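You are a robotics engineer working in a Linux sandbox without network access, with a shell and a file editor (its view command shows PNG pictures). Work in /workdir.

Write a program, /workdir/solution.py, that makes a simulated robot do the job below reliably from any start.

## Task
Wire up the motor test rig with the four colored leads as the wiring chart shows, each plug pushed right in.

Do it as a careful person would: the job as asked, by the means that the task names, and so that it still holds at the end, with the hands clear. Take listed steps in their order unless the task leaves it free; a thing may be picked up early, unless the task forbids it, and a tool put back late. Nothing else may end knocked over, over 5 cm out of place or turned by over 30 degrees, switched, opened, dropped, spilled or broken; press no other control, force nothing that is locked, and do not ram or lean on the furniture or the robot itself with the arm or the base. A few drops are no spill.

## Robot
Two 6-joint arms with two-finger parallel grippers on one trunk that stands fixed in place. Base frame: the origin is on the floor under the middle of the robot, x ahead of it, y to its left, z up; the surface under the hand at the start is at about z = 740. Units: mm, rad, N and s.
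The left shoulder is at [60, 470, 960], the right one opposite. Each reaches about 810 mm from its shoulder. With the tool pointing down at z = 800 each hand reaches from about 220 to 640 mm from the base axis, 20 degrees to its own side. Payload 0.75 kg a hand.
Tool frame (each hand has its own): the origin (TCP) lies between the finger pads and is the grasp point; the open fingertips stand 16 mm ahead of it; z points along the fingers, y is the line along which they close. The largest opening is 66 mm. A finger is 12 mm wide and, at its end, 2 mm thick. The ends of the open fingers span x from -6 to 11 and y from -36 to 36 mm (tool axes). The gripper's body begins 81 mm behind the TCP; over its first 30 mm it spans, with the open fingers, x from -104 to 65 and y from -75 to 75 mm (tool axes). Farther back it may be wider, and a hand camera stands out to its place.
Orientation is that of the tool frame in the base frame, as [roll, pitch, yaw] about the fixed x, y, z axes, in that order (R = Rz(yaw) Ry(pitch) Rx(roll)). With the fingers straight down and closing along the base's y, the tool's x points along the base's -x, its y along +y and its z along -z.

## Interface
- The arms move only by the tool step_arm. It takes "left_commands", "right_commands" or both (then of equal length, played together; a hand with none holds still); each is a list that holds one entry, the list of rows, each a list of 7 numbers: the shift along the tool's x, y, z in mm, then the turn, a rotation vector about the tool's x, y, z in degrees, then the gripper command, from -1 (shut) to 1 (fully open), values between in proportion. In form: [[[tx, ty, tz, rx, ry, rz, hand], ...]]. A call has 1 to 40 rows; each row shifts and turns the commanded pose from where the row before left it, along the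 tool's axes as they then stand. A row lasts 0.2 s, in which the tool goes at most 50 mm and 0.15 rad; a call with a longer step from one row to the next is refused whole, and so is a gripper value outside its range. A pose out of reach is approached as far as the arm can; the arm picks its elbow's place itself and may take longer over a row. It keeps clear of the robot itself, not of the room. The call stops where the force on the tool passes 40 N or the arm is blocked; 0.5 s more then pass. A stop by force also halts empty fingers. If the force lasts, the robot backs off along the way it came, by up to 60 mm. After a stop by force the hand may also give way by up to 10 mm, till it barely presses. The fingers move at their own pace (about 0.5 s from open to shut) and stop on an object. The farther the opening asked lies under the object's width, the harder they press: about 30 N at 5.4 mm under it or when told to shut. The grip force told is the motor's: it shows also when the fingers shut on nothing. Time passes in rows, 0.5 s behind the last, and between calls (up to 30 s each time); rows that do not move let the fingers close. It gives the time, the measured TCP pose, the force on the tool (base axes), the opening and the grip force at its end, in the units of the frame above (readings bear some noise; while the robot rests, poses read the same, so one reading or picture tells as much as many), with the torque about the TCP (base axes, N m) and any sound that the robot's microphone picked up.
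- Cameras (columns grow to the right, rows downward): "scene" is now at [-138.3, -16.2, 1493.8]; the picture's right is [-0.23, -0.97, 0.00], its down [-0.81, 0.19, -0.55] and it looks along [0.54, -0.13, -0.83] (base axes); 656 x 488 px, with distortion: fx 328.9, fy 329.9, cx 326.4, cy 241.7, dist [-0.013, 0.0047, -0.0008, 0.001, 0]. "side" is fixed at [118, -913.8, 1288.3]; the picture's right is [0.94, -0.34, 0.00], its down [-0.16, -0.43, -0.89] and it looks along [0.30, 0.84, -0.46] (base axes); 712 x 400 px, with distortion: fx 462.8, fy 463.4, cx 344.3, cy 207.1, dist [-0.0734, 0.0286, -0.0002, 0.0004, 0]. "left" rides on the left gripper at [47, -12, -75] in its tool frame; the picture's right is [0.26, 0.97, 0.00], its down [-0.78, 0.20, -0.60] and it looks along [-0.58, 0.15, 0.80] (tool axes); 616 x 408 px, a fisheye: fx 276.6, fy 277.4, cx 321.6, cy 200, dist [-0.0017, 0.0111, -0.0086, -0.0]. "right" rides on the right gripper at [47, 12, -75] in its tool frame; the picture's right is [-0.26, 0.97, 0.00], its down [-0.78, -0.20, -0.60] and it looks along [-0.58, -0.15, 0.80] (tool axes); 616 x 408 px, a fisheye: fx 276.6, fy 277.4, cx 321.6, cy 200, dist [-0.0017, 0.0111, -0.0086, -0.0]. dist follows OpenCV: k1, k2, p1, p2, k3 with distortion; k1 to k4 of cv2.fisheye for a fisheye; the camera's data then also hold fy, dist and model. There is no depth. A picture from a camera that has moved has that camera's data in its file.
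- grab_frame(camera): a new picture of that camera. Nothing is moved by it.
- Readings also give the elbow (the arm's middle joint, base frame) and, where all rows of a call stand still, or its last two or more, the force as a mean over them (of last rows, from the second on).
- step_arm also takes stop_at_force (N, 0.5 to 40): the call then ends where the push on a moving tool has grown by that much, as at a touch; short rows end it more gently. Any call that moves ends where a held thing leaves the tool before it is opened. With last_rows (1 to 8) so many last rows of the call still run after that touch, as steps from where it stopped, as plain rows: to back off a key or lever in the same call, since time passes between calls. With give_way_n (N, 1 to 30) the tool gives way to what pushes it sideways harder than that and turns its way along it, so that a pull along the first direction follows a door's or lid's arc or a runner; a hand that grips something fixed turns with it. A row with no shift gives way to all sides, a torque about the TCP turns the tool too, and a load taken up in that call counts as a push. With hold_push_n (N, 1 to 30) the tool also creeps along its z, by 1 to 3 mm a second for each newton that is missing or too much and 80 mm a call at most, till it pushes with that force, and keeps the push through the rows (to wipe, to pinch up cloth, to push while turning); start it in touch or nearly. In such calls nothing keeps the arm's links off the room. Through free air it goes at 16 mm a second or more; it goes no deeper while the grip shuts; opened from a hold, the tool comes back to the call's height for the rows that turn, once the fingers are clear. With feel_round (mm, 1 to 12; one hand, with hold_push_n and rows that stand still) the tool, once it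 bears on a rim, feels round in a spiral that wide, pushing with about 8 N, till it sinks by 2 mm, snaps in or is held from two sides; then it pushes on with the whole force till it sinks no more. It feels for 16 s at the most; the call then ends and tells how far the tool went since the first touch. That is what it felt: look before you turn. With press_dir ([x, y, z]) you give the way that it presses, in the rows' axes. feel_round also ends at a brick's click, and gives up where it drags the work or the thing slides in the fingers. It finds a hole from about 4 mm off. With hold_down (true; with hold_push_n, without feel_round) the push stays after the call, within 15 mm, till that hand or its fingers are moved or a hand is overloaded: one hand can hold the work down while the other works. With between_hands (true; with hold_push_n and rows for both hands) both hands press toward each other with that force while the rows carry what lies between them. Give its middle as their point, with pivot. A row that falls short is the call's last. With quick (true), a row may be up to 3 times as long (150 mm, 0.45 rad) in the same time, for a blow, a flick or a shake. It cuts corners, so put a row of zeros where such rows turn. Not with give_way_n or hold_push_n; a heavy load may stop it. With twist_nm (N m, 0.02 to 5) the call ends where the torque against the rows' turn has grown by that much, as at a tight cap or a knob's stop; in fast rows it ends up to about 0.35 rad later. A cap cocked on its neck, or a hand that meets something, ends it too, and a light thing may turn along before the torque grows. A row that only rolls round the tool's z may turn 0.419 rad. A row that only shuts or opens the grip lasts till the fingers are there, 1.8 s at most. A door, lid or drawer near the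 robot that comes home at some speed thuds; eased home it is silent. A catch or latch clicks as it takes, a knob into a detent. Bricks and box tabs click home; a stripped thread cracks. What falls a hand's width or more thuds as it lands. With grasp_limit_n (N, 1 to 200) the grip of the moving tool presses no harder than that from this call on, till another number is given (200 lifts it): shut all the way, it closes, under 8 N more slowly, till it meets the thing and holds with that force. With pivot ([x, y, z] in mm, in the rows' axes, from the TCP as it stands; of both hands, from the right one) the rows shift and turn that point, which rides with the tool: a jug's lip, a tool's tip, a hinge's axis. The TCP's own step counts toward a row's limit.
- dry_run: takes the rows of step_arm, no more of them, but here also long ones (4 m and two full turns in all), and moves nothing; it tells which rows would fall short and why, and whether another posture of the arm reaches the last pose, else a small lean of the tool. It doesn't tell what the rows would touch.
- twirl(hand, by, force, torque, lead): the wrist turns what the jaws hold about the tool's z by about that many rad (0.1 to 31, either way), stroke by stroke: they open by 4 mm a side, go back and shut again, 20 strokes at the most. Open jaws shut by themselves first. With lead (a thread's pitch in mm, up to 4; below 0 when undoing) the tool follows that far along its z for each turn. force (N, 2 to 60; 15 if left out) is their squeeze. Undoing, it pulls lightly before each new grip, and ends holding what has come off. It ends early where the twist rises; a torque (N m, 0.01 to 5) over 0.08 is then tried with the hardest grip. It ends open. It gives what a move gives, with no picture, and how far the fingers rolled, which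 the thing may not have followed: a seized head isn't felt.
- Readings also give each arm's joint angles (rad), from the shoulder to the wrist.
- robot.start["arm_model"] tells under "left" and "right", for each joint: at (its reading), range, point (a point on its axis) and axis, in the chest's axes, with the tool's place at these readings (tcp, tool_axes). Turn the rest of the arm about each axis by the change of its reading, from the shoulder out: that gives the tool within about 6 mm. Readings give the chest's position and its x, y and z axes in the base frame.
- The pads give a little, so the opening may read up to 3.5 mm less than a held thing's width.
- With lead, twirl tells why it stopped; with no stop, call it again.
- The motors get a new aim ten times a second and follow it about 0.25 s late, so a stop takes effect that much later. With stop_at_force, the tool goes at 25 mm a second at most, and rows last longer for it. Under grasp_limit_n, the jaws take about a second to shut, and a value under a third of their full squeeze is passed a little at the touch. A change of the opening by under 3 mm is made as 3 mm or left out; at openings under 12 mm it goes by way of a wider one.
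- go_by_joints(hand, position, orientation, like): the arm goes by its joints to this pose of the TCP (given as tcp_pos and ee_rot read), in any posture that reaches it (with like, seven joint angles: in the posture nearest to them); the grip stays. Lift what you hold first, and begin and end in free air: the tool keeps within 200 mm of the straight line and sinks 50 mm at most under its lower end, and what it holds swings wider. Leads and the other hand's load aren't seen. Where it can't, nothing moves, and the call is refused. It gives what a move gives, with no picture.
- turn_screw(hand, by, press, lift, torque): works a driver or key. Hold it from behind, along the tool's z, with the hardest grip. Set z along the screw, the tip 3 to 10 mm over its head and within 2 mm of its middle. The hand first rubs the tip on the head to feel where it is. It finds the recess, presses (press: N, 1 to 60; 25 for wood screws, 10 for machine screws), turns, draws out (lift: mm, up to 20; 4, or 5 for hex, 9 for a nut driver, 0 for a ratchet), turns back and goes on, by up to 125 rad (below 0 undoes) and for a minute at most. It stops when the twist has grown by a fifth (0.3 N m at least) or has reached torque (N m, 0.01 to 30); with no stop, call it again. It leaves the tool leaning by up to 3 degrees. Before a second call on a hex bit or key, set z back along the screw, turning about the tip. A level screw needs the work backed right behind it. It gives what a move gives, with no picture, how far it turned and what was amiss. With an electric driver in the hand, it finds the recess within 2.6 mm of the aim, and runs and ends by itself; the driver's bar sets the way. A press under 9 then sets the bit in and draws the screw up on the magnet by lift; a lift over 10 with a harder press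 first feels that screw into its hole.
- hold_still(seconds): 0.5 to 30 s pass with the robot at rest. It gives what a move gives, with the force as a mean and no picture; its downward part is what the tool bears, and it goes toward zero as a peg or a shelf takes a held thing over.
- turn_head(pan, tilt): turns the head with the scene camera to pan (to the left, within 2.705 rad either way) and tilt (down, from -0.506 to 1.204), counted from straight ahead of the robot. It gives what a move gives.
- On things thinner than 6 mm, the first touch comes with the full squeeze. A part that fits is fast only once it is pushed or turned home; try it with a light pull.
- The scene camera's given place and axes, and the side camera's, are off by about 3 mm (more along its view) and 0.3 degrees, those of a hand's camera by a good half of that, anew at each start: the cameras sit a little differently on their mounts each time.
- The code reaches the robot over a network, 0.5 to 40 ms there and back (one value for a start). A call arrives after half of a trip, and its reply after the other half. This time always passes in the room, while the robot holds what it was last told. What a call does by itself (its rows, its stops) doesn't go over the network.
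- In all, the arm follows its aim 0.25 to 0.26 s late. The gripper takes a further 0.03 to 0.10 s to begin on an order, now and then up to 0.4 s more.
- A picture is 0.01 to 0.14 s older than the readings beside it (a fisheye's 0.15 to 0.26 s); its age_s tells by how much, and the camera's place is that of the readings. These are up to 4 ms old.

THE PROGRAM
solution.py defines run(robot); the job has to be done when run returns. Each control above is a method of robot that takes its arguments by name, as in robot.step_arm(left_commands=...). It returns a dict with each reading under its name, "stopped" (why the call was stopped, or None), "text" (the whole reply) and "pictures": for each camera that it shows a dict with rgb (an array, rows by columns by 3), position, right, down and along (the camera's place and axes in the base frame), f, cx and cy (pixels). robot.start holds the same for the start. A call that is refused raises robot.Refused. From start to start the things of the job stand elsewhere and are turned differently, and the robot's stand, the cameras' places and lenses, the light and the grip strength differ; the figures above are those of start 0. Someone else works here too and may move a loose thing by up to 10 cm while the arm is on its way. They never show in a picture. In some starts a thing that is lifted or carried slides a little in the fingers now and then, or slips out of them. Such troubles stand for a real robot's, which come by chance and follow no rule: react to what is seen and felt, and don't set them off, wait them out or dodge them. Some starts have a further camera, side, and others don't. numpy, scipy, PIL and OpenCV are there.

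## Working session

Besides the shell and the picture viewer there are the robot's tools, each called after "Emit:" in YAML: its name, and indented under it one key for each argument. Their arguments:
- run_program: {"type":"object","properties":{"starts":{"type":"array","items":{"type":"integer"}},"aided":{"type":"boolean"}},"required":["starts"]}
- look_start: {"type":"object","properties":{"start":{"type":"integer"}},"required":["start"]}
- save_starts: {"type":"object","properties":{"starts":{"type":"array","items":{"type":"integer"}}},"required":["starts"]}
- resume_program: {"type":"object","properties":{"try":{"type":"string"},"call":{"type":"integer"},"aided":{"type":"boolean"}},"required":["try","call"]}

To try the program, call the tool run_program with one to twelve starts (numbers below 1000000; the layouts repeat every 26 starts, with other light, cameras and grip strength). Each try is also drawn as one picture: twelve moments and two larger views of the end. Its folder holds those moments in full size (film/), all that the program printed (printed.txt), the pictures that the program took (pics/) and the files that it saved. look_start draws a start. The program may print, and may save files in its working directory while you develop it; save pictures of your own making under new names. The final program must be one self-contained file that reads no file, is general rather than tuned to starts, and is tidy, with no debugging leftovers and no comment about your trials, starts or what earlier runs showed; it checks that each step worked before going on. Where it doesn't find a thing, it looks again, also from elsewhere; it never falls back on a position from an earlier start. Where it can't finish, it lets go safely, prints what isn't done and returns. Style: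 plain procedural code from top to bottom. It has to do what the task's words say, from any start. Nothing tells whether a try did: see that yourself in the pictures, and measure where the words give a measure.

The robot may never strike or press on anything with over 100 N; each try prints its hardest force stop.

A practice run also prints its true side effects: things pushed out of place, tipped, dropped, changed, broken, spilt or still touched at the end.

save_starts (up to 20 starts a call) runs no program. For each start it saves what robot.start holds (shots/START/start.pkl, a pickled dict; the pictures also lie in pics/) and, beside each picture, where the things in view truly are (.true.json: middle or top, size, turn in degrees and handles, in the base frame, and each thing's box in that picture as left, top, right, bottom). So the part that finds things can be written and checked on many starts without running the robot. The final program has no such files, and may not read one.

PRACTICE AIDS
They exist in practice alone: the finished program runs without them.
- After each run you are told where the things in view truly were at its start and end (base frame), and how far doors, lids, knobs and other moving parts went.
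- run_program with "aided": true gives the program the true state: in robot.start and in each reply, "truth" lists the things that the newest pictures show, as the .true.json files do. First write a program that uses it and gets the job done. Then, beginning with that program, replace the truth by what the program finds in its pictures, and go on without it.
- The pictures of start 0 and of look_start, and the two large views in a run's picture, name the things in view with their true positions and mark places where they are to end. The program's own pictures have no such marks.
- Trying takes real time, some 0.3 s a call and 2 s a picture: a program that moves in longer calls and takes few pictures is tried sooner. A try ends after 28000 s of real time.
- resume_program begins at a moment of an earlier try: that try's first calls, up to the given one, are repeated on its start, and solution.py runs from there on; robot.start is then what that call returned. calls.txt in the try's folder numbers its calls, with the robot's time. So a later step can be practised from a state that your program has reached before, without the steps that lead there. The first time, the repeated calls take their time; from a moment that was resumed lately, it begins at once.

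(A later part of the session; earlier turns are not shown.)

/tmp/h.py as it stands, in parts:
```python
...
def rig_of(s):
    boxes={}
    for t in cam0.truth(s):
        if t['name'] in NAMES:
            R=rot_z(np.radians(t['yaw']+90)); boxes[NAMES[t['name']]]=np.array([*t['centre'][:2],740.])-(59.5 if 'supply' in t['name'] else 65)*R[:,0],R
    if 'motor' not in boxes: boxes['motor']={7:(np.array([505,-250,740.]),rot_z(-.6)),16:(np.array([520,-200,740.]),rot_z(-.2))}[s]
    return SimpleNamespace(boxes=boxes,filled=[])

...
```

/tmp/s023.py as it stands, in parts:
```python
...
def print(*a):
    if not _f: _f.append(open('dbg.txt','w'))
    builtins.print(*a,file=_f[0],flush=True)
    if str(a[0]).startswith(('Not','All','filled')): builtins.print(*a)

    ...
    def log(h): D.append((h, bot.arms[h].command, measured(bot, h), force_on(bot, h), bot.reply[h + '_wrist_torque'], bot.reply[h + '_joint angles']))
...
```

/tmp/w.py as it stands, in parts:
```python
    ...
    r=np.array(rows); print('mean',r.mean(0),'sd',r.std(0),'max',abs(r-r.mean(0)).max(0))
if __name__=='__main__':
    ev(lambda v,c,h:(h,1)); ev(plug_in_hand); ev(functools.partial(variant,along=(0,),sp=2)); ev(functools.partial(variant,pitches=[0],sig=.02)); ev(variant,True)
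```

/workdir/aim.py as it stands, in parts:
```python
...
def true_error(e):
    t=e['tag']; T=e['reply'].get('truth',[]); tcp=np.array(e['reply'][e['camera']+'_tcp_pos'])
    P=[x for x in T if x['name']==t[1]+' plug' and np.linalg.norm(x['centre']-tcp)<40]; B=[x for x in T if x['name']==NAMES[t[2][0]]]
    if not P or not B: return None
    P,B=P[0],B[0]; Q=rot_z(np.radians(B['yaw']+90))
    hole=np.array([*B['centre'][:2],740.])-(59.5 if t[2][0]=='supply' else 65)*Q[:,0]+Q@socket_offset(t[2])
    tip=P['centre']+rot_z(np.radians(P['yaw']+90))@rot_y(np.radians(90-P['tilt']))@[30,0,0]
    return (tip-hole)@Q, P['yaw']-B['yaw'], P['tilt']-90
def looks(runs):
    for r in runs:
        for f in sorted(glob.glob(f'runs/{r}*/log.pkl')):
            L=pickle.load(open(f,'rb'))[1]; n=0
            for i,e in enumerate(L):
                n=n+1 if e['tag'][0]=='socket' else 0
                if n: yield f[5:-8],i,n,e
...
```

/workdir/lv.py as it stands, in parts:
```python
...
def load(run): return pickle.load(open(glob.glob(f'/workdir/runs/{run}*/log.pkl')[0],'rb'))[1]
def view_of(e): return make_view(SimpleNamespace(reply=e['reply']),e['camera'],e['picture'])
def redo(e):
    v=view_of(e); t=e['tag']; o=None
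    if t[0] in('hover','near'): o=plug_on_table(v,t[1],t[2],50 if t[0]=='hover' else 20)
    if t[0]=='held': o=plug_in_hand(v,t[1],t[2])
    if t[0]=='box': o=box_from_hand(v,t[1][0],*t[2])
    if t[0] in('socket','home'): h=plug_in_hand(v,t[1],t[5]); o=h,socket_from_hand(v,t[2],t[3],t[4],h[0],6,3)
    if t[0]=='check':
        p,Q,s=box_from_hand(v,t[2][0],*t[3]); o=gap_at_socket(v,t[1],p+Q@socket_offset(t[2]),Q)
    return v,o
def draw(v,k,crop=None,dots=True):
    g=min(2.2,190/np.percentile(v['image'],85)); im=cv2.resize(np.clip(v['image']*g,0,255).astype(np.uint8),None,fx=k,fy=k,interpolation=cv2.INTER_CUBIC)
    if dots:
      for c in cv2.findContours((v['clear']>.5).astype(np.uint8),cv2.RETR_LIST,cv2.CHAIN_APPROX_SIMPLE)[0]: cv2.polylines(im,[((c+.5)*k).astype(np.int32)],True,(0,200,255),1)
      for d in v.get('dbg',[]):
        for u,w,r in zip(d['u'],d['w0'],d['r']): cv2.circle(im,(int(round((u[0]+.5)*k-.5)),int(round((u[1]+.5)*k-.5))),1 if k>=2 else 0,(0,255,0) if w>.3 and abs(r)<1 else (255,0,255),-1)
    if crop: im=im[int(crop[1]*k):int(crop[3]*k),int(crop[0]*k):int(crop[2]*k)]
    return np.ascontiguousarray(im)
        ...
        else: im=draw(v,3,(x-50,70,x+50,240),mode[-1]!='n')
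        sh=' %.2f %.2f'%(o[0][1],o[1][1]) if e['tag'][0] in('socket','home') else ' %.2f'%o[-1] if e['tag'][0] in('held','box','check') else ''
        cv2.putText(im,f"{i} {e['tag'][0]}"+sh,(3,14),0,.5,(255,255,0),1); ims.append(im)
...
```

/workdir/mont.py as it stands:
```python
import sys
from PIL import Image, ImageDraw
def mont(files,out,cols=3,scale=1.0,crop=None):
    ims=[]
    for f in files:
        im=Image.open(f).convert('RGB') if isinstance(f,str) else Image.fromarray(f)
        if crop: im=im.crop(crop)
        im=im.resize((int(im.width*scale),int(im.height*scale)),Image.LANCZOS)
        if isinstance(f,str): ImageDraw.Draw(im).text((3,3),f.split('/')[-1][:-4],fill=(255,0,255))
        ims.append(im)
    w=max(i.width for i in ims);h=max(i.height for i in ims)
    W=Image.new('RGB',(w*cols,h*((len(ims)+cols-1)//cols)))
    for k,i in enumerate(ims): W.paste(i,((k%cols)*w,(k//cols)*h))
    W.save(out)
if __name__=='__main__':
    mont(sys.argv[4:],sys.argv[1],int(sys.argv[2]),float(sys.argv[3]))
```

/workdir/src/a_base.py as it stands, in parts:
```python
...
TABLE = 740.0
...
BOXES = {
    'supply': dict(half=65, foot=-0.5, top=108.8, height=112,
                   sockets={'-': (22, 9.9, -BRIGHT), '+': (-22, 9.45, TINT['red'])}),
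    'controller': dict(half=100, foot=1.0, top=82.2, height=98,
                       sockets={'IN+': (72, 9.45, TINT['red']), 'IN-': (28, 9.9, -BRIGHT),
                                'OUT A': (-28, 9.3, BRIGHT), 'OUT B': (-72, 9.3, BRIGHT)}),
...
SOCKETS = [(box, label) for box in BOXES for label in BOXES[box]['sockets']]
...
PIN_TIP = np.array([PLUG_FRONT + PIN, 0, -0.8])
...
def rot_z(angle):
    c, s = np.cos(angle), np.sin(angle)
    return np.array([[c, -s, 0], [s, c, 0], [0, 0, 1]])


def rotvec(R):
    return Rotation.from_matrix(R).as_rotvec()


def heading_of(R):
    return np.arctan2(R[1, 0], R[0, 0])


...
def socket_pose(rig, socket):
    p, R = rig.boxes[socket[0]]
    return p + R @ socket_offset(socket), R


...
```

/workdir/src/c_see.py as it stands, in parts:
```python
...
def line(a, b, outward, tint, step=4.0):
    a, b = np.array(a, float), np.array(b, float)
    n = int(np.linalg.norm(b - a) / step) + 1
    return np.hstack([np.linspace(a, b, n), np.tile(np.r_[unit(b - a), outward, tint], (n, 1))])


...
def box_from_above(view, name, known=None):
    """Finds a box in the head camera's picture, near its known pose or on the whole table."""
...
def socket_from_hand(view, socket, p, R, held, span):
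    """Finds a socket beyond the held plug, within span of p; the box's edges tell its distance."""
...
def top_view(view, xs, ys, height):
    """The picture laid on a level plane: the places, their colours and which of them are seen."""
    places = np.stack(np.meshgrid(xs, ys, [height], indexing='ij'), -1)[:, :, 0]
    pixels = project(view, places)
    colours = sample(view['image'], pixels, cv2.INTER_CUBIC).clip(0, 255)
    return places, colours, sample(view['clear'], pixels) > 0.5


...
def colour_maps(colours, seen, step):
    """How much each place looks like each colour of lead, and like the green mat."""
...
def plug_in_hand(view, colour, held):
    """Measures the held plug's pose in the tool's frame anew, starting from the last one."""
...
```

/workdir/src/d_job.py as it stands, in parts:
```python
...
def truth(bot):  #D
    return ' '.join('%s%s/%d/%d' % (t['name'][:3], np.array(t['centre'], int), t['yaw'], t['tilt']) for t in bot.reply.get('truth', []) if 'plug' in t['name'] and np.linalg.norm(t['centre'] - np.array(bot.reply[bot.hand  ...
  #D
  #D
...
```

```bash
cd /workdir && sed -i 's/socket_from_hand(v,t\[2\],t\[3\],t\[4\],h\[0\],6,3)/socket_from_hand(v,t[2],t[3],t[4],h[0],6)/; s/(o\[0\]\[1\],o\[1\]\[1\])/(o[0][1],o[1][2])/' lv.py && python - <<'E'
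import re
s=open('aim.py').read()
i=s.index("if __name__")
s=s[:i]+'''if __name__=='__main__':
    N=int(sys.argv[1])
    for f,i,n,e in looks(sys.argv[2:]):
        if n!=N: continue
        te=true_error(e); t=e['tag']; v=view_of(e)
        if te is None: continue
        h,s1=plug_in_hand(v,t[1],t[5]); p,Q,s2=socket_from_hand(v,t[2],t[3],t[4],h,[12,5,3][min(N,3)-1])
        tcp,T=v['tool']; tip=tcp+T@(h[0]+h[1]@PIN_TIP); o=np.degrees(rotvec(Q.T@T@h[1]))
        print(f,i,t[1][:3],t[2][1],'est-true',(tip-p)@Q-te[0],'yaw %.1f pitch %.1f'%(o[2]-te[1],-o[1]-te[2]),'%.2f %.2f'%(s1,s2))
'''
open('aim.py','w').write(s)
E
python aim.py 3 029 030; cat /tmp/w.py
```

```text
029_start0 8 red IN+ est-true [ 2.5 -0.1  0.4] yaw -0.3 pitch 3.1 0.93 1.00
029_start0 32 red + est-true [-6.4  0.1  0.5] yaw 0.3 pitch -1.2 0.68 0.97
029_start0 44 red IN+ est-true [ 3.3  0.9 -0.8] yaw 0.6 pitch 4.3 0.93 1.00
029_start0 54 blu OUT B est-true [ 1.6 -0.  -0.8] yaw 0.5 pitch 3.2 0.91 0.83
029_start0 64 blu M1 est-true [ 2.3 -0.1 -0.2] yaw 1.1 pitch 3.9 0.87 0.77
029_start0 74 yel OUT A est-true [ 0.7  1.7 -0.3] yaw 0.8 pitch 2.1 0.96 0.78
029_start0 84 yel M2 est-true [ 2.   0.  -0.9] yaw 0.2 pitch 3.3 0.87 0.79
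029_start0 94 bla IN- est-true [  0.1  -0.3 -10.2] yaw -2.8 pitch -13.1 0.87 0.86
029_start0 118 bla IN- est-true [ 1.9 -0.1 -1. ] yaw -1.1 pitch 1.5 0.76 1.00
029_start0 136 bla - est-true [-0.8 -0.9  0. ] yaw 0.3 pitch 2.4 0.76 0.98
029_start1 8 red IN+ est-true [ 1.4 -0.4  0.1] yaw 0.2 pitch 2.3 0.93 0.98
029_start1 18 red + est-true [ 0.2 -0.5 -0.1] yaw -0.3 pitch 1.1 0.88 1.00
029_start1 28 blu OUT B est-true [ 3.3 -0.4 -2.2] yaw -0.1 pitch -1.3 0.83 0.88
029_start1 37 blu OUT B est-true [ 1.   0.3 -0.8] yaw -0.9 pitch -1.1 0.80 0.88
029_start1 46 blu OUT B est-true [ 2.8 -0.6 -1.6] yaw 0.0 pitch -0.8 0.89 0.87
029_start1 55 blu M1 est-true [ 3.2 -0.4 -1.7] yaw 0.4 pitch 1.1 0.86 0.80
029_start1 65 blu OUT B est-true [ 1.1 -1.4 -0.6] yaw 0.5 pitch 0.5 0.88 0.86
029_start1 78 yel M2 est-true [ 2.2 -1.4 -0.2] yaw -0.1 pitch 2.9 0.97 0.87
029_start1 88 yel OUT A est-true [0.2 1.3 0.5] yaw 0.3 pitch 2.2 0.92 0.99
030_start1 8 blu OUT B est-true [ 2.4 -0.6 -0.1] yaw 1.1 pitch 3.2 0.86 0.99
030_start2 8 blu OUT B est-true [ 1.4  0.  -0.6] yaw 0.1 pitch 2.2 0.96 1.00
030_start2 33 blu OUT B est-true [ 1.7  0.4 -1.4] yaw 0.7 pitch 0.6 0.93 0.89
030_start2 57 blu OUT B est-true [ 2.2 -0.3  0. ] yaw 0.5 pitch 2.7 0.87 0.97
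030_start3 8 blu OUT B est-true [ 0.5 -0.6 -0.3] yaw 1.1 pitch 0.9 0.88 0.77
030_start4 8 blu OUT B est-true [-0.7  0.4 -0.3] yaw 0.5 pitch 0.2 0.88 0.90
030_start5 8 blu OUT B est-true [ 1.3 -0.4 -0.7] yaw 1.0 pitch 3.1 0.84 0.87
030_start6 8 blu OUT B est-true [ 0.3  0.2 -0.3] yaw -0.0 pitch 1.4 0.95 0.79
030_start8 8 blu OUT B est-true [-0.3  1.3  0.3] yaw 0.6 pitch 2.3 0.89 0.96
030_start8 32 blu OUT B est-true [-0.9  0.4 -0.1] yaw 0.8 pitch 0.9 0.99 0.99
030_start9 8 blu OUT B est-true [ 2.2  0.6 -0.3] yaw -1.4 pitch 0.8 0.91 1.00
import sys; sys.path.insert(0,'/workdir')
from aim import *
import functools
def variant(view, colour, held, along=(-6,-3,0,3,6), sp=3, pen=0.3, pitches=range(-16,17,4), sig=0.06):
    tcp, T = view['tool']
    last, found = tcp + T @ held[0], []
    sight = unit(last - view['p'])
    for pitch in np.radians(pitches):
        R = T @ held[1] @ rot_y(pitch)
        outline = plug_outline((view['p'] - last) @ R, colour, held=True, with_pin=False)
        shifts = grid(np.arange(-7, 7.1, 0.5), np.arange(-2, 2.1, 0.5), along) @ np.array([R[:,0],R[:,1],sight])
        score, p = best_shift(view, outline, last, R, shifts, 1.0, 2, masked=False)
        found.append((score - pen * abs(pitch), p, R, outline))
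    _, p, R, outline = max(found, key=lambda f: f[0])
    p, R, share = fit_outline(view, outline, lambda x: (p + T @ x[:3], R @ rot(x[3:])),
                              [sp, sp, sp, 0.02, sig, 0.015], [7, 5, 4, 3, 2, 2], masked=False)
    return ((p - tcp) @ T, T.T @ R), share
D=[]
for f in sorted(glob.glob('runs/029*/log.pkl')+glob.glob('runs/030*/log.pkl')):
    L=pickle.load(open(f,'rb'))[1]
    for i,e in enumerate(L):
        if e['tag'][0]=='held' and L[i+2]['tag'][0]=='socket' and true_error(L[i+2]):
            g=L[i+2]; t=g['tag']; v=view_of(g); p,Q,s=socket_from_hand(v,t[2],t[3],t[4],t[5],12)
            D.append((f[5:-8],i+2,g,e['tag'][2],p,Q,s,true_error(g)))
def ev(fn,show=False):
    rows=[]
    for f,i,e,h0,p,Q,s,te in D:
        v=view_of(e); t=e['tag']; h,s1=fn(v,t[1],h0); tcp,T=v['tool']; tip=tcp+T@(h[0]+h[1]@PIN_TIP); o=np.degrees(rotvec(Q.T@T@h[1]))
        rows.append(np.r_[(tip-p)@Q-te[0],o[2]-te[1],-o[1]-te[2]])
        if show: print(f,i,t[1][:3],t[2][1],e['camera'][0],rows[-1],h[0]-h0[0],'%.1f %.2f %.2f'%(np.degrees(rotvec(h0[1].T@h[1]))[1],s1,s))
    r=np.array(rows); print('mean',r.mean(0),'sd',r.std(0),'max',abs(r-r.mean(0)).max(0))
if __name__=='__main__':
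    ev(lambda v,c,h:(h,1)); ev(plug_in_hand); ev(functools.partial(variant,along=(0,),sp=2)); ev(functools.partial(variant,pitches=[0],sig=.02)); ev(variant,True)
```

```bash
cd /workdir && python lv.py 029_start0 90,92,93,94,114,116,117,118,132,134,135,136 z
```

```text
(no output)
```

View /workdir/v/a.png

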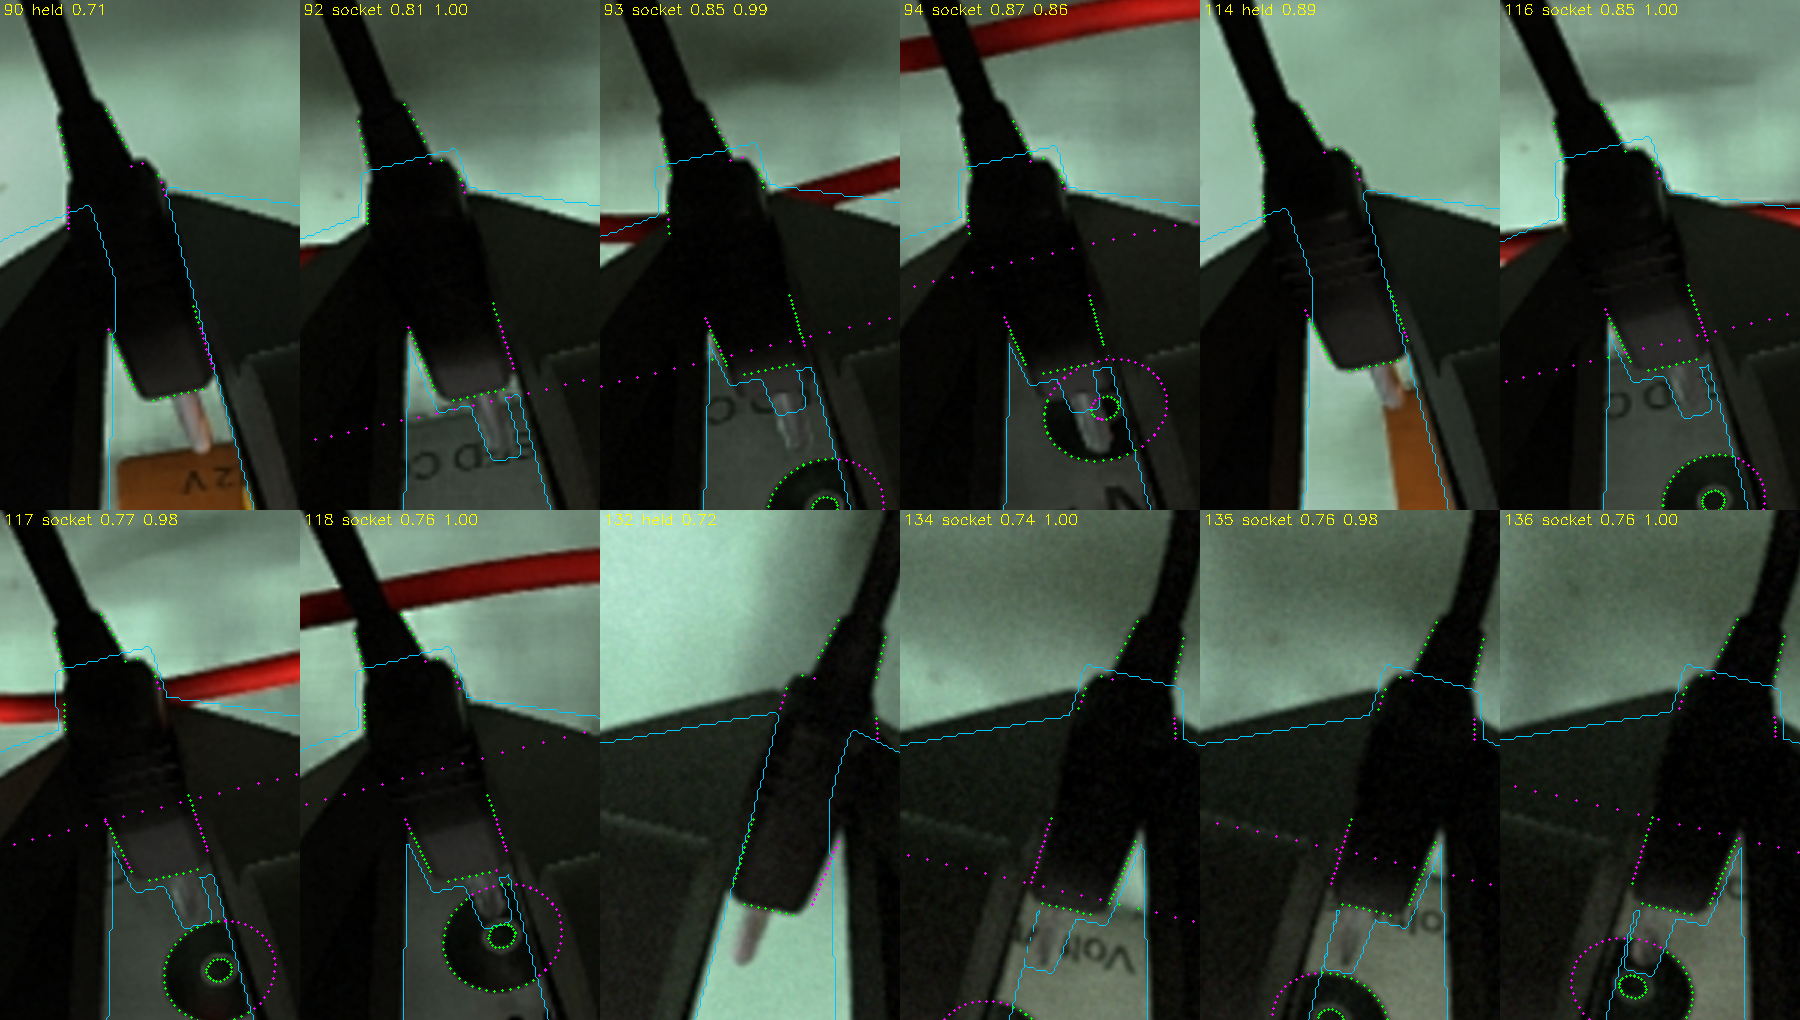

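```bash
cd /workdir && grep -n -B14 -A8 "pop" runs/029_start1/dbg.txt | cut -c1-220; grep -n -B8 -A6 "! .*34[0-9] " runs/029_start1/dbg.txt | cut -c1-260; cat > /tmp/d.py <<'E'
import sys; sys.path.insert(0,'/tmp')
from h import *
W={'red':(1,2),'black':(0,3),'yellow':(4,7),'blue':(5,6)}
for s in range(26):
    rig=rig_of(s); o=[]
    for c,(a,b) in W.items():
        (p,R),(q,Q)=socket_pose(rig,SOCKETS[a]),socket_pose(rig,SOCKETS[b]); o.append(round(np.linalg.norm(p-40*R[:,0]-q+40*Q[:,0])))
    print(s,o,[round(np.degrees(heading_of(rig.boxes[n][1]))) for n in BOXES],end=' | ')
E
python /tmp/d.py
```

```text
188-   ! right 692 ['heard: snap']
189-     push 7 [ 8.1  0.3 -1.8] [-8.1 -2.6  3.5] yel[ 477 -317  780]/-93/90
190-   check ('motor', 'M2') [ -6.8 -11.3  -2.9] 0.85 gap -0.4 1.0
191-RESULT in
192-yellow lead is in motor M2
193-== yellow 701
194- spots yellow [(array([362., -26.]), 80, 1.08), (array([ 624., -374.]), -10, 0.96)]
195- plan right [362.  -26.  745.5] 80 tilt 0.45 False ('controller', 'OUT A') 0 0.6
196-   table yellow [362.4 -30.3 745.9] 75 score 1.22 share 0.65
197-   table yellow [363.4 -32.2 746.4] 75 score 1.20 share 0.65
198-   table yellow [364.4 -32.7 746.7] 75 score 1.15 share 0.66
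199-   down [ 1.5 -0.3 -5.2] -8.0 [-0.4 -5.6 12.4] 2.2
200-   grip 9.9 32.5 [ 0.8  1.3 -5.6]
201-   held [-1.1  0.  13.8] [-2.6 -0.7 15.8] [ 0.2 -4.8 -0.1] 0.87
202:   ! right 728 ['heard: pop']
203-   box ('controller', 'OUT A') [-6.7 -9.8 -3.5] [ 1.6 -0.1 -4.3] 0.9
204-   socket moved [ 1.2 -5.5  2.1] 0.92 tip [-31.5  -0.8  26.4] 0.96 error [-32.3   3.4  -1.8]
205-   socket moved [0.3 1.2 0.2] 0.89 tip [-31.3  -0.6  26.5] 0.96 error [-18.1  -1.3  -0.4]
206-   socket moved [0.  1.1 0.2] 0.97 tip [-31.8  -0.5  26.6] 0.92 error [-5.   1.3  1.8]
207-     in 0 0 -0.1:-1 2.0:-1 4.3:-2 6.3:-2 8.0:-7 [ 8.   1.4 -0.5] [-6.5 -4.7  2.4] yel[ 494 -112  780]/-84/90
208-     push 7 [ 6.5 -0.5 -0.3] [-4.3 -1.2 -2.9] yel[ 500 -112  780]/-84/90
209-     push 7 [10.   0.1 -1.4] [-7.5 -0.6 -0.4] yel[ 504 -112  779]/-84/91
210-   ! right 760 ['heard: snap']
88-     push 7 [ 4.7  0.5 -0.6] [-5.6 -1.7  2.8] blu[ 460 -148  779]/-94/93
89-     push 7 [ 7.   1.1 -0.7] [-12.6  -7.7   7.2] blu[ 462 -147  779]/-94/93
90-     push 8 [ 9.4  1.7 -0.6] [-10.8  -5.2   3.7] blu[ 465 -147  779]/-95/93
91-     push 8 [13.4  2.4 -0.7] [-10.7  -5.7   5. ] blu[ 469 -147  779]/-94/93
92-     push 9 [17.9  2.4 -0.5] [-10.1  -5.6   4.7] blu[ 473 -148  779]/-94/93
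93-     push 10 [23.1  3.1 -0.6] [-9.  -1.2  3.8] blu[ 479 -147  779]/-93/93
94-RESULT not in
95-   down [ 0.8  0.6 -0.1] -2.0 [-3.  -1.3  9.2] 2.3
96:   ! right 343 ['stopped in row 1 (right hand): the force on the tool passed its limit at 41 N (the readings are from after the stop); the commanded pose is now the measured one']
97- box controller [499.3 -71.5 740. ] -1 0.86
98-== blue 348
99- spots blue [(array([ 362., -242.]), -30, 1.16), (array([ 374., -152.]), -20, 1.13), (array([624., 554.]), 70, 0.45)]
100- plan right [ 374.  -152.   745.5] -20 tilt 0.45 False ('controller', 'OUT B') 0 0.6
101-   table blue [ 366.7 -163.7  740.9] -24 score 1.08 share 0.96
102-   table blue [ 369.2 -163.8  742.5] -24 score 1.09 share 0.96
0 [99, 187, 210, 124] [1, 0, 6] | 1 [95, 183, 207, 121] [-1, -3, -3] | 2 [97, 168, 184, 104] [23, -1, -13] | 3 [95, 182, 184, 99] [5, 1, -26] | 4 [115, 203, 173, 86] [-7, 2, -10] | 5 [114, 202, 188, 110] [-5, -7, -14] | 6 [85, 172, 185, 103] [2, -11, -21] | 7 [100, 187, 185, 101] [1, -8, -34] | 8 [96, 184, 192, 107] [3, 1, 1] | 9 [111, 199, 195, 110] [-7, -3, -14] | 10 [104, 192, 189, 103] [0, -1, -2] | 11 [94, 182, 179, 94] [10, -1, -18] | 12 [110, 198, 200, 113] [5, 0, -9] | 13 [115, 202, 157, 73] [5, 7, -18] | 14 [125, 211, 193, 106] [-11, 1, 0] | 15 [116, 202, 205, 118] [-4, -9, -2] | 16 [112, 197, 186, 99] [11, -2, -11] | 17 [102, 190, 185, 98] [2, 1, -1] | 18 [106, 178, 183, 96] [34, 7, -4] | 19 [127, 214, 203, 116] [-10, 0, -4] | 20 [101, 188, 207, 119] [6, -1, 1] | 21 [103, 191, 177, 91] [16, 3, -22] | 22 [112, 200, 196, 114] [3, 0, -11] | 23 [113, 199, 185, 102] [-4, 0, -6] | 24 [86, 174, 188, 100] [5, 0, 4] | 25 [105, 191, 184, 98] [16, 5, -2] | 
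```

```bash
cd /workdir && python - <<'E'
from lv import *
L=load('029_start1')
print([(i,e['tag'][0],round(e['reply']['t'])) for i,e in enumerate(L) if 78<i<93])
ims=[]
for i in (80,90):
    v=view_of(L[i]); ims.append(draw(v,3,(250,130,530,300),False))
for i in (84,85):
    v=view_of(L[i]); ims.append(draw(v,1.36,None,False)[:510])
mont(ims,'v/a.png',2)
for i in (80,84,85,86,90):
    print(i,[(t['name'][:3],t['centre'],t['yaw']) for t in L[i]['reply'].get('truth',[]) if 'plug' in t['name'] and t['name'][:3] in('yel','blu')])
E
```

```text
[(79, 'check', 698), (80, 'survey', 701), (81, 'hover', 706), (82, 'near', 709), (83, 'near', 711), (84, 'held', 725), (85, 'box', 729), (86, 'socket', 734), (87, 'socket', 736), (88, 'socket', 739), (89, 'check', 766), (90, 'survey', 770), (91, 'hover', 778), (92, 'hover', 786)]
80 [('yel', [362.0, -26.0, 747.0], -11.0), ('yel', [477.0, -317.0, 780.0], -93.0), ('blu', [383.0, -145.0, 745.0], -55.0), ('blu', [478.0, -273.0, 780.0], -93.0)]
84 [('yel', [361.0, -27.0, 803.0], -11.0), ('yel', [477.0, -317.0, 780.0], -93.0), ('blu', [383.0, -145.0, 745.0], -55.0), ('blu', [478.0, -273.0, 780.0], -93.0)]
85 [('yel', [478.0, -103.0, 897.0], -80.0), ('yel', [477.0, -317.0, 780.0], -93.0), ('blu', [383.0, -145.0, 745.0], -55.0), ('blu', [478.0, -273.0, 780.0], -93.0)]
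86 [('yel', [453.0, -113.0, 778.0], -84.0), ('yel', [477.0, -317.0, 780.0], -93.0), ('blu', [383.0, -145.0, 745.0], -55.0), ('blu', [478.0, -273.0, 780.0], -93.0)]
90 [('yel', [507.0, -112.0, 780.0], -84.0), ('yel', [477.0, -317.0, 780.0], -93.0), ('blu', [383.0, -145.0, 745.0], -55.0), ('blu', [478.0, -273.0, 780.0], -93.0)]
```

View /workdir/v/a.png

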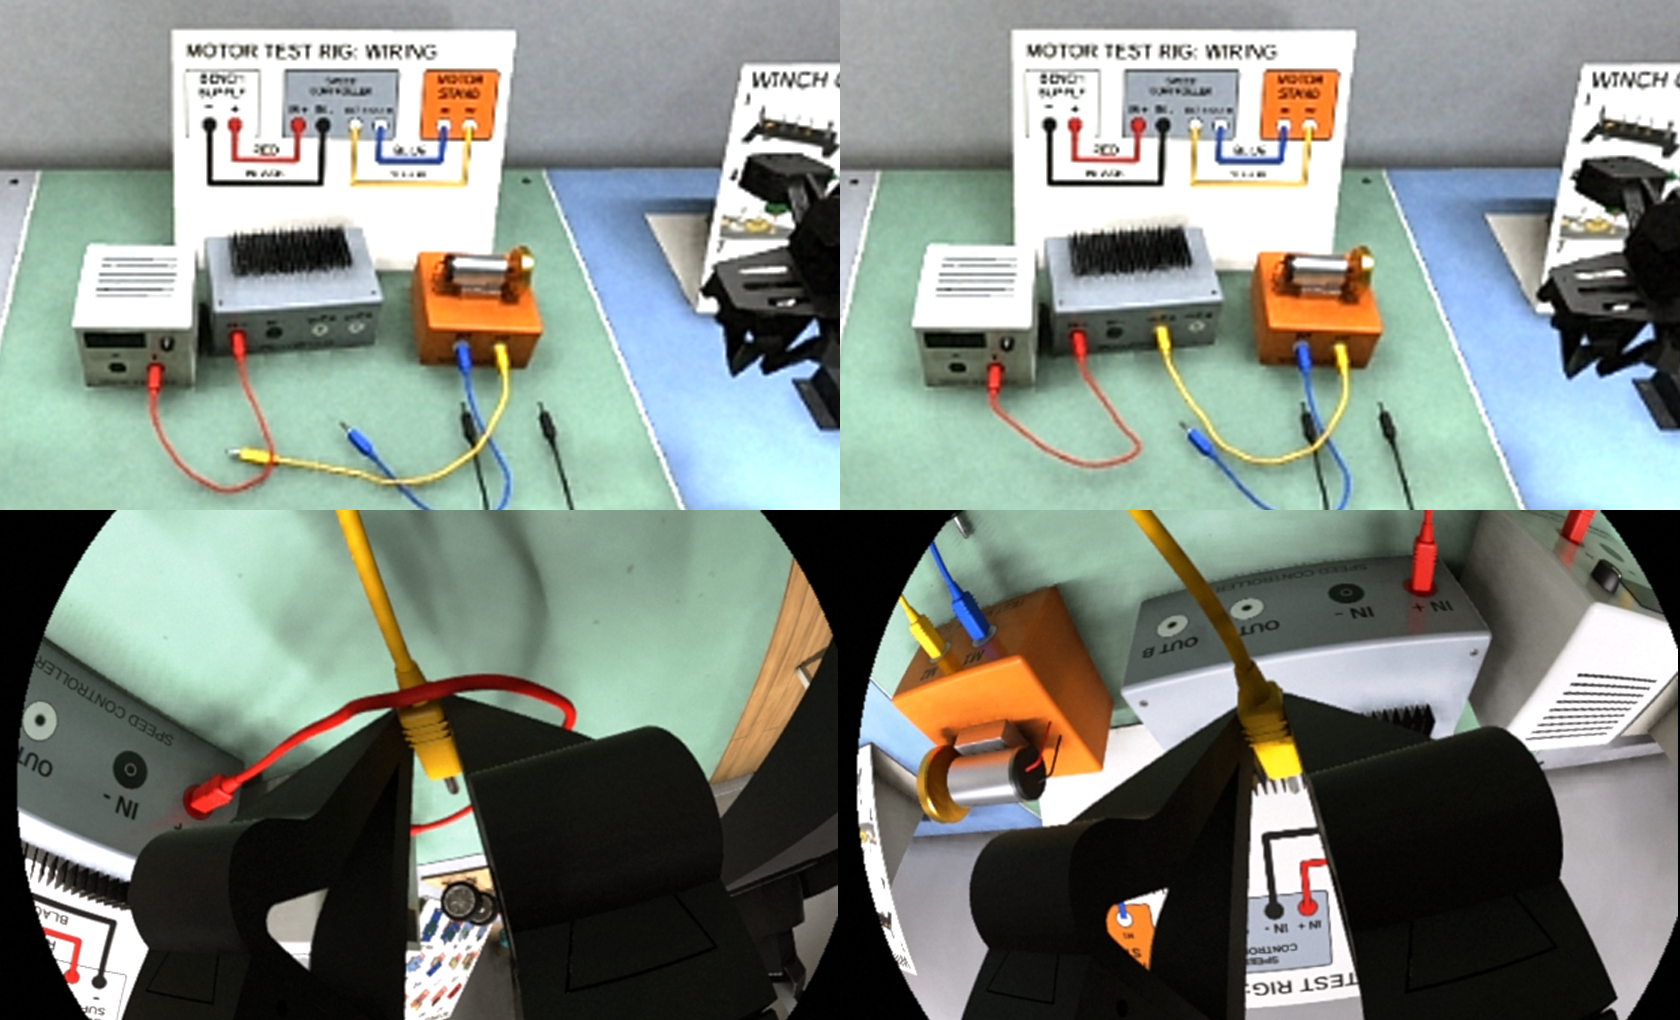

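```bash
cd /workdir && cat > /tmp/d.py <<'E'
import sys; sys.path.insert(0,'/tmp')
from h import *
ims=[]
C={'red':(255,0,0),'black':(0,0,0),'yellow':(220,170,0),'blue':(0,0,255)}
for s in range(26):
    rig=rig_of(s); T=cam0.truth(s); im=np.full((230,400,3),255,np.uint8); y0=rig.boxes['controller'][0][1]
    px=lambda p:(int(200-(p[1]-y0)*.45),int(230-(p[0]-200)*.45))
    for n,(p,R) in rig.boxes.items():
        h=BOXES[n]['half']; cv2.polylines(im,[np.array([px(p+R@[x,y,0]) for x,y in((0,h),(0,-h),(130,-h),(130,h))])],True,(90,90,90))
    for k,c in zip(SOCKETS,'black red red black yellow blue blue yellow'.split()): cv2.circle(im,px(socket_pose(rig,k)[0]),3,C[c],-1)
    for t in T:
        n=t['name'].split()
        if n[0] in C and n[1]=='plug':
            d=rot_z(np.radians(t['yaw']+90))[:,0]; p=np.array(t['centre']); cv2.line(im,px(p-20*d),px(p+15*d),C[n[0]],4); cv2.line(im,px(p),px(p+30*d),C[n[0]],1)
        if n[0] in C and n[1]=='lead': cv2.circle(im,px(t['centre']),3,C[n[0]],1)
    cv2.line(im,px([200,0]),px([240,0]),(0,150,0),2)
    cv2.putText(im,str(s),(3,14),0,.5,(0,0,0),1); cv2.rectangle(im,(0,0),(399,229),(0,0,0)); ims.append(im)
mont(ims[:25],'v/a.png',5)
E
python /tmp/d.py
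```

```text
(no output)
```

View /workdir/v/a.png

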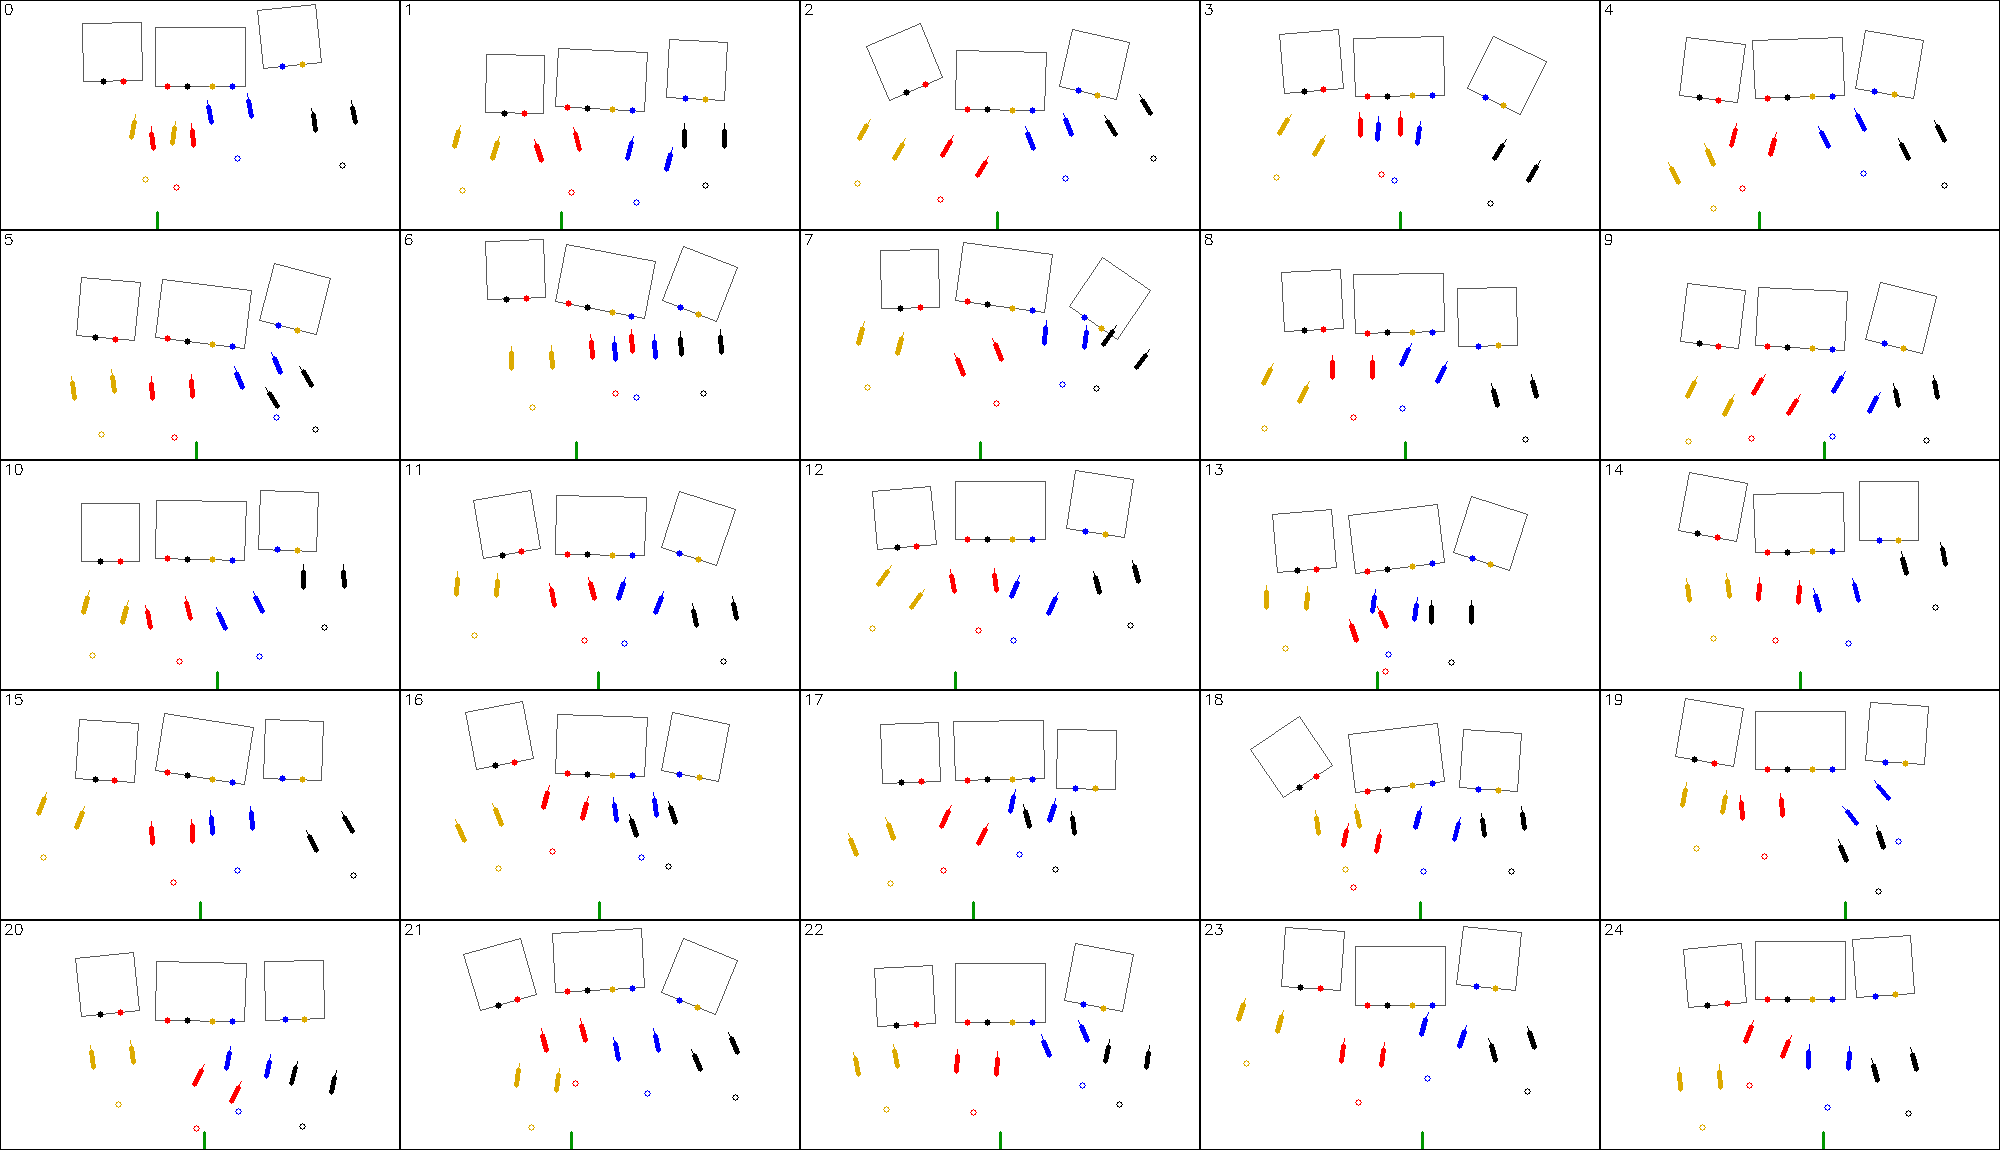

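```bash
cd /workdir && python - <<'E'
from lv import *
L=load('029_start1')
print([(i,e['tag'][0],round(e['reply']['t'])) for i,e in enumerate(L) if i>88 or 64<i<80])
ims=[]
for i in (91,93,81,83):
    v=view_of(L[i]); ims.append(draw(v,1.5,(40,0,600,300),False))
mont(ims,'v/a.png',2)
E
```

```text
[(65, 'socket', 531), (66, 'survey', 589), (67, 'hover', 597), (68, 'near', 600), (69, 'near', 602), (70, 'survey', 635), (71, 'hover', 640), (72, 'near', 643), (73, 'near', 646), (74, 'held', 660), (75, 'box', 664), (76, 'socket', 668), (77, 'socket', 671), (78, 'socket', 674), (79, 'check', 698), (89, 'check', 766), (90, 'survey', 770), (91, 'hover', 778), (92, 'hover', 786), (93, 'hover', 794), (94, 'hover', 801), (95, 'near', 805), (96, 'near', 811), (97, 'survey', 821), (98, 'hover', 829), (99, 'hover', 837), (100, 'hover', 845), (101, 'hover', 853), (102, 'near', 856), (103, 'survey', 861), (104, 'hover', 870), (105, 'hover', 877), (106, 'hover', 885), (107, 'near', 887), (108, 'survey', 898), (109, 'hover', 906), (110, 'hover', 914), (111, 'hover', 921), (112, 'hover', 929), (113, 'near', 932), (114, 'near', 938), (115, 'survey', 948), (116, 'hover', 957), (117, 'hover', 965), (118, 'hover', 972), (119, 'hover', 980), (120, 'near', 983), (121, 'survey', 989)]
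```

View /workdir/v/a.png

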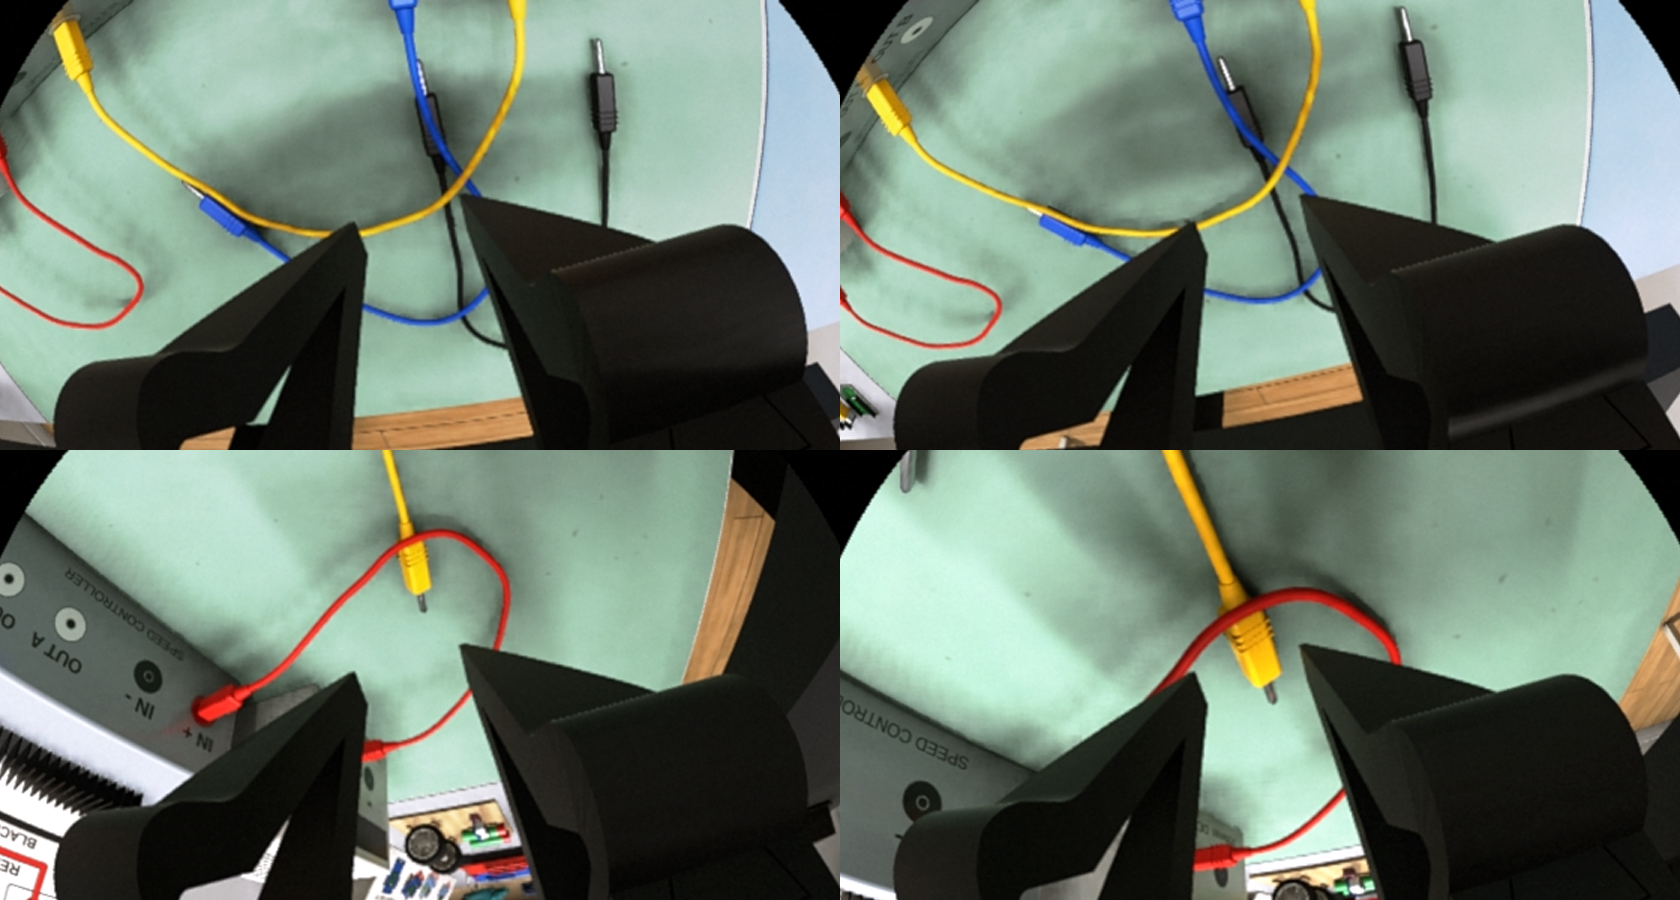

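```bash
cd /workdir && python - <<'E'
from lv import *
L=load('029_start1')
for i in (20,70,80,84,85,86,90,121):
    print(i,[(t['name'][:3],t['centre'],t['yaw']) for t in L[i]['reply'].get('truth',[]) if t['name'] in('red plug','speed controller','bench supply')])
import glob
for f in sorted(glob.glob('runs/030*/log.pkl')+glob.glob('runs/029*0/log.pkl')):
    e=pickle.load(open(f,'rb'))[1][0]; v=view_of(e)
    p,R,_=box_from_above(v,'controller')
    places, colours, seen = top_view(v, np.arange(100, 640, 2.0), np.arange(-600, 600, 2.0), TABLE)
    m=colour_maps(colours,seen,2.)['mat']; m=cv2.morphologyEx(cv2.morphologyEx(m.astype(np.uint8),cv2.MORPH_OPEN,np.ones((9,9))),cv2.MORPH_CLOSE,np.ones((17,17)))
    _, labels, stats, _ = cv2.connectedComponentsWithStats(m); P=places[labels==1+np.argmax(stats[1:,4])]
    print(f[5:15],p[:2],round(np.degrees(heading_of(R))),'front',[P[abs(P[:,1]-p[1]-y)<10][:,0].min() for y in(200,0,-200)],'y',P[:,1].min()-p[1],P[:,1].max()-p[1])
E
```

```text
20 [('red', [448.0, 84.0, 780.0], -91.0), ('red', [472.0, -4.0, 780.0], -97.0)]
70 [('red', [448.0, 84.0, 780.0], -91.0), ('red', [497.0, -12.0, 780.0], -85.0)]
80 [('red', [448.0, 84.0, 780.0], -91.0), ('red', [497.0, -12.0, 780.0], -85.0)]
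84 [('red', [448.0, 84.0, 780.0], -91.0), ('red', [497.0, -12.0, 780.0], -84.0), ('ben', [520.0, 104.0, 796.0], -91.0), ('spe', [580.0, -76.0, 789.0], -85.0)]
85 [('red', [448.0, 84.0, 780.0], -91.0), ('red', [497.0, -12.0, 780.0], -84.0), ('spe', [580.0, -76.0, 789.0], -85.0), ('ben', [520.0, 104.0, 796.0], -91.0)]
86 [('red', [448.0, 84.0, 780.0], -91.0), ('red', [497.0, -12.0, 780.0], -84.0), ('spe', [580.0, -76.0, 789.0], -85.0), ('ben', [520.0, 104.0, 796.0], -91.0)]
90 [('red', [448.0, 84.0, 780.0], -91.0), ('red', [497.0, -12.0, 780.0], -84.0)]
121 [('red', [448.0, 84.0, 780.0], -91.0), ('red', [497.0, -12.0, 780.0], -84.0)]
029_start0 [519.6 -92.9] 0 front [np.float64(240.0), np.float64(238.0), np.float64(238.0)] y -383.12351442149225 378.87648557850775
030_start1 [470.5 -79.8] -3 front [np.float64(222.0), np.float64(222.0), np.float64(224.0)] y -392.17914555470384 365.82085444529616
030_start2 [474.1  -3.1] -1 front [np.float64(226.0), np.float64(226.0), np.float64(226.0)] y -372.85367664933597 391.14632335066403
030_start3 [496.1   7.7] 1 front [np.float64(218.0), np.float64(218.0), np.float64(218.0)] y -377.71244028038996 380.28755971961004
030_start4 [496.5 -96.5] 2 front [np.float64(222.0), np.float64(220.0), np.float64(218.0)] y -387.4660438901758 376.5339561098242
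030_start5 [463.8  -8.8] -7 front [np.float64(222.0), np.float64(222.0), np.float64(224.0)] y -371.1603182885895 390.8396817114105
030_start6 [531.3 -56.8] -11 front [np.float64(238.0), np.float64(238.0), np.float64(234.0)] y -377.2451664277463 384.7548335722537
030_start8 [484.2   9.1] 1 front [np.float64(220.0), np.float64(220.0), np.float64(220.0)] y -389.1324241982053 370.8675758017947
030_start9 [442.6  54.8] -3 front [np.float64(214.0), np.float64(212.0), np.float64(212.0)] y -382.8175879308841 379.1824120691159
```

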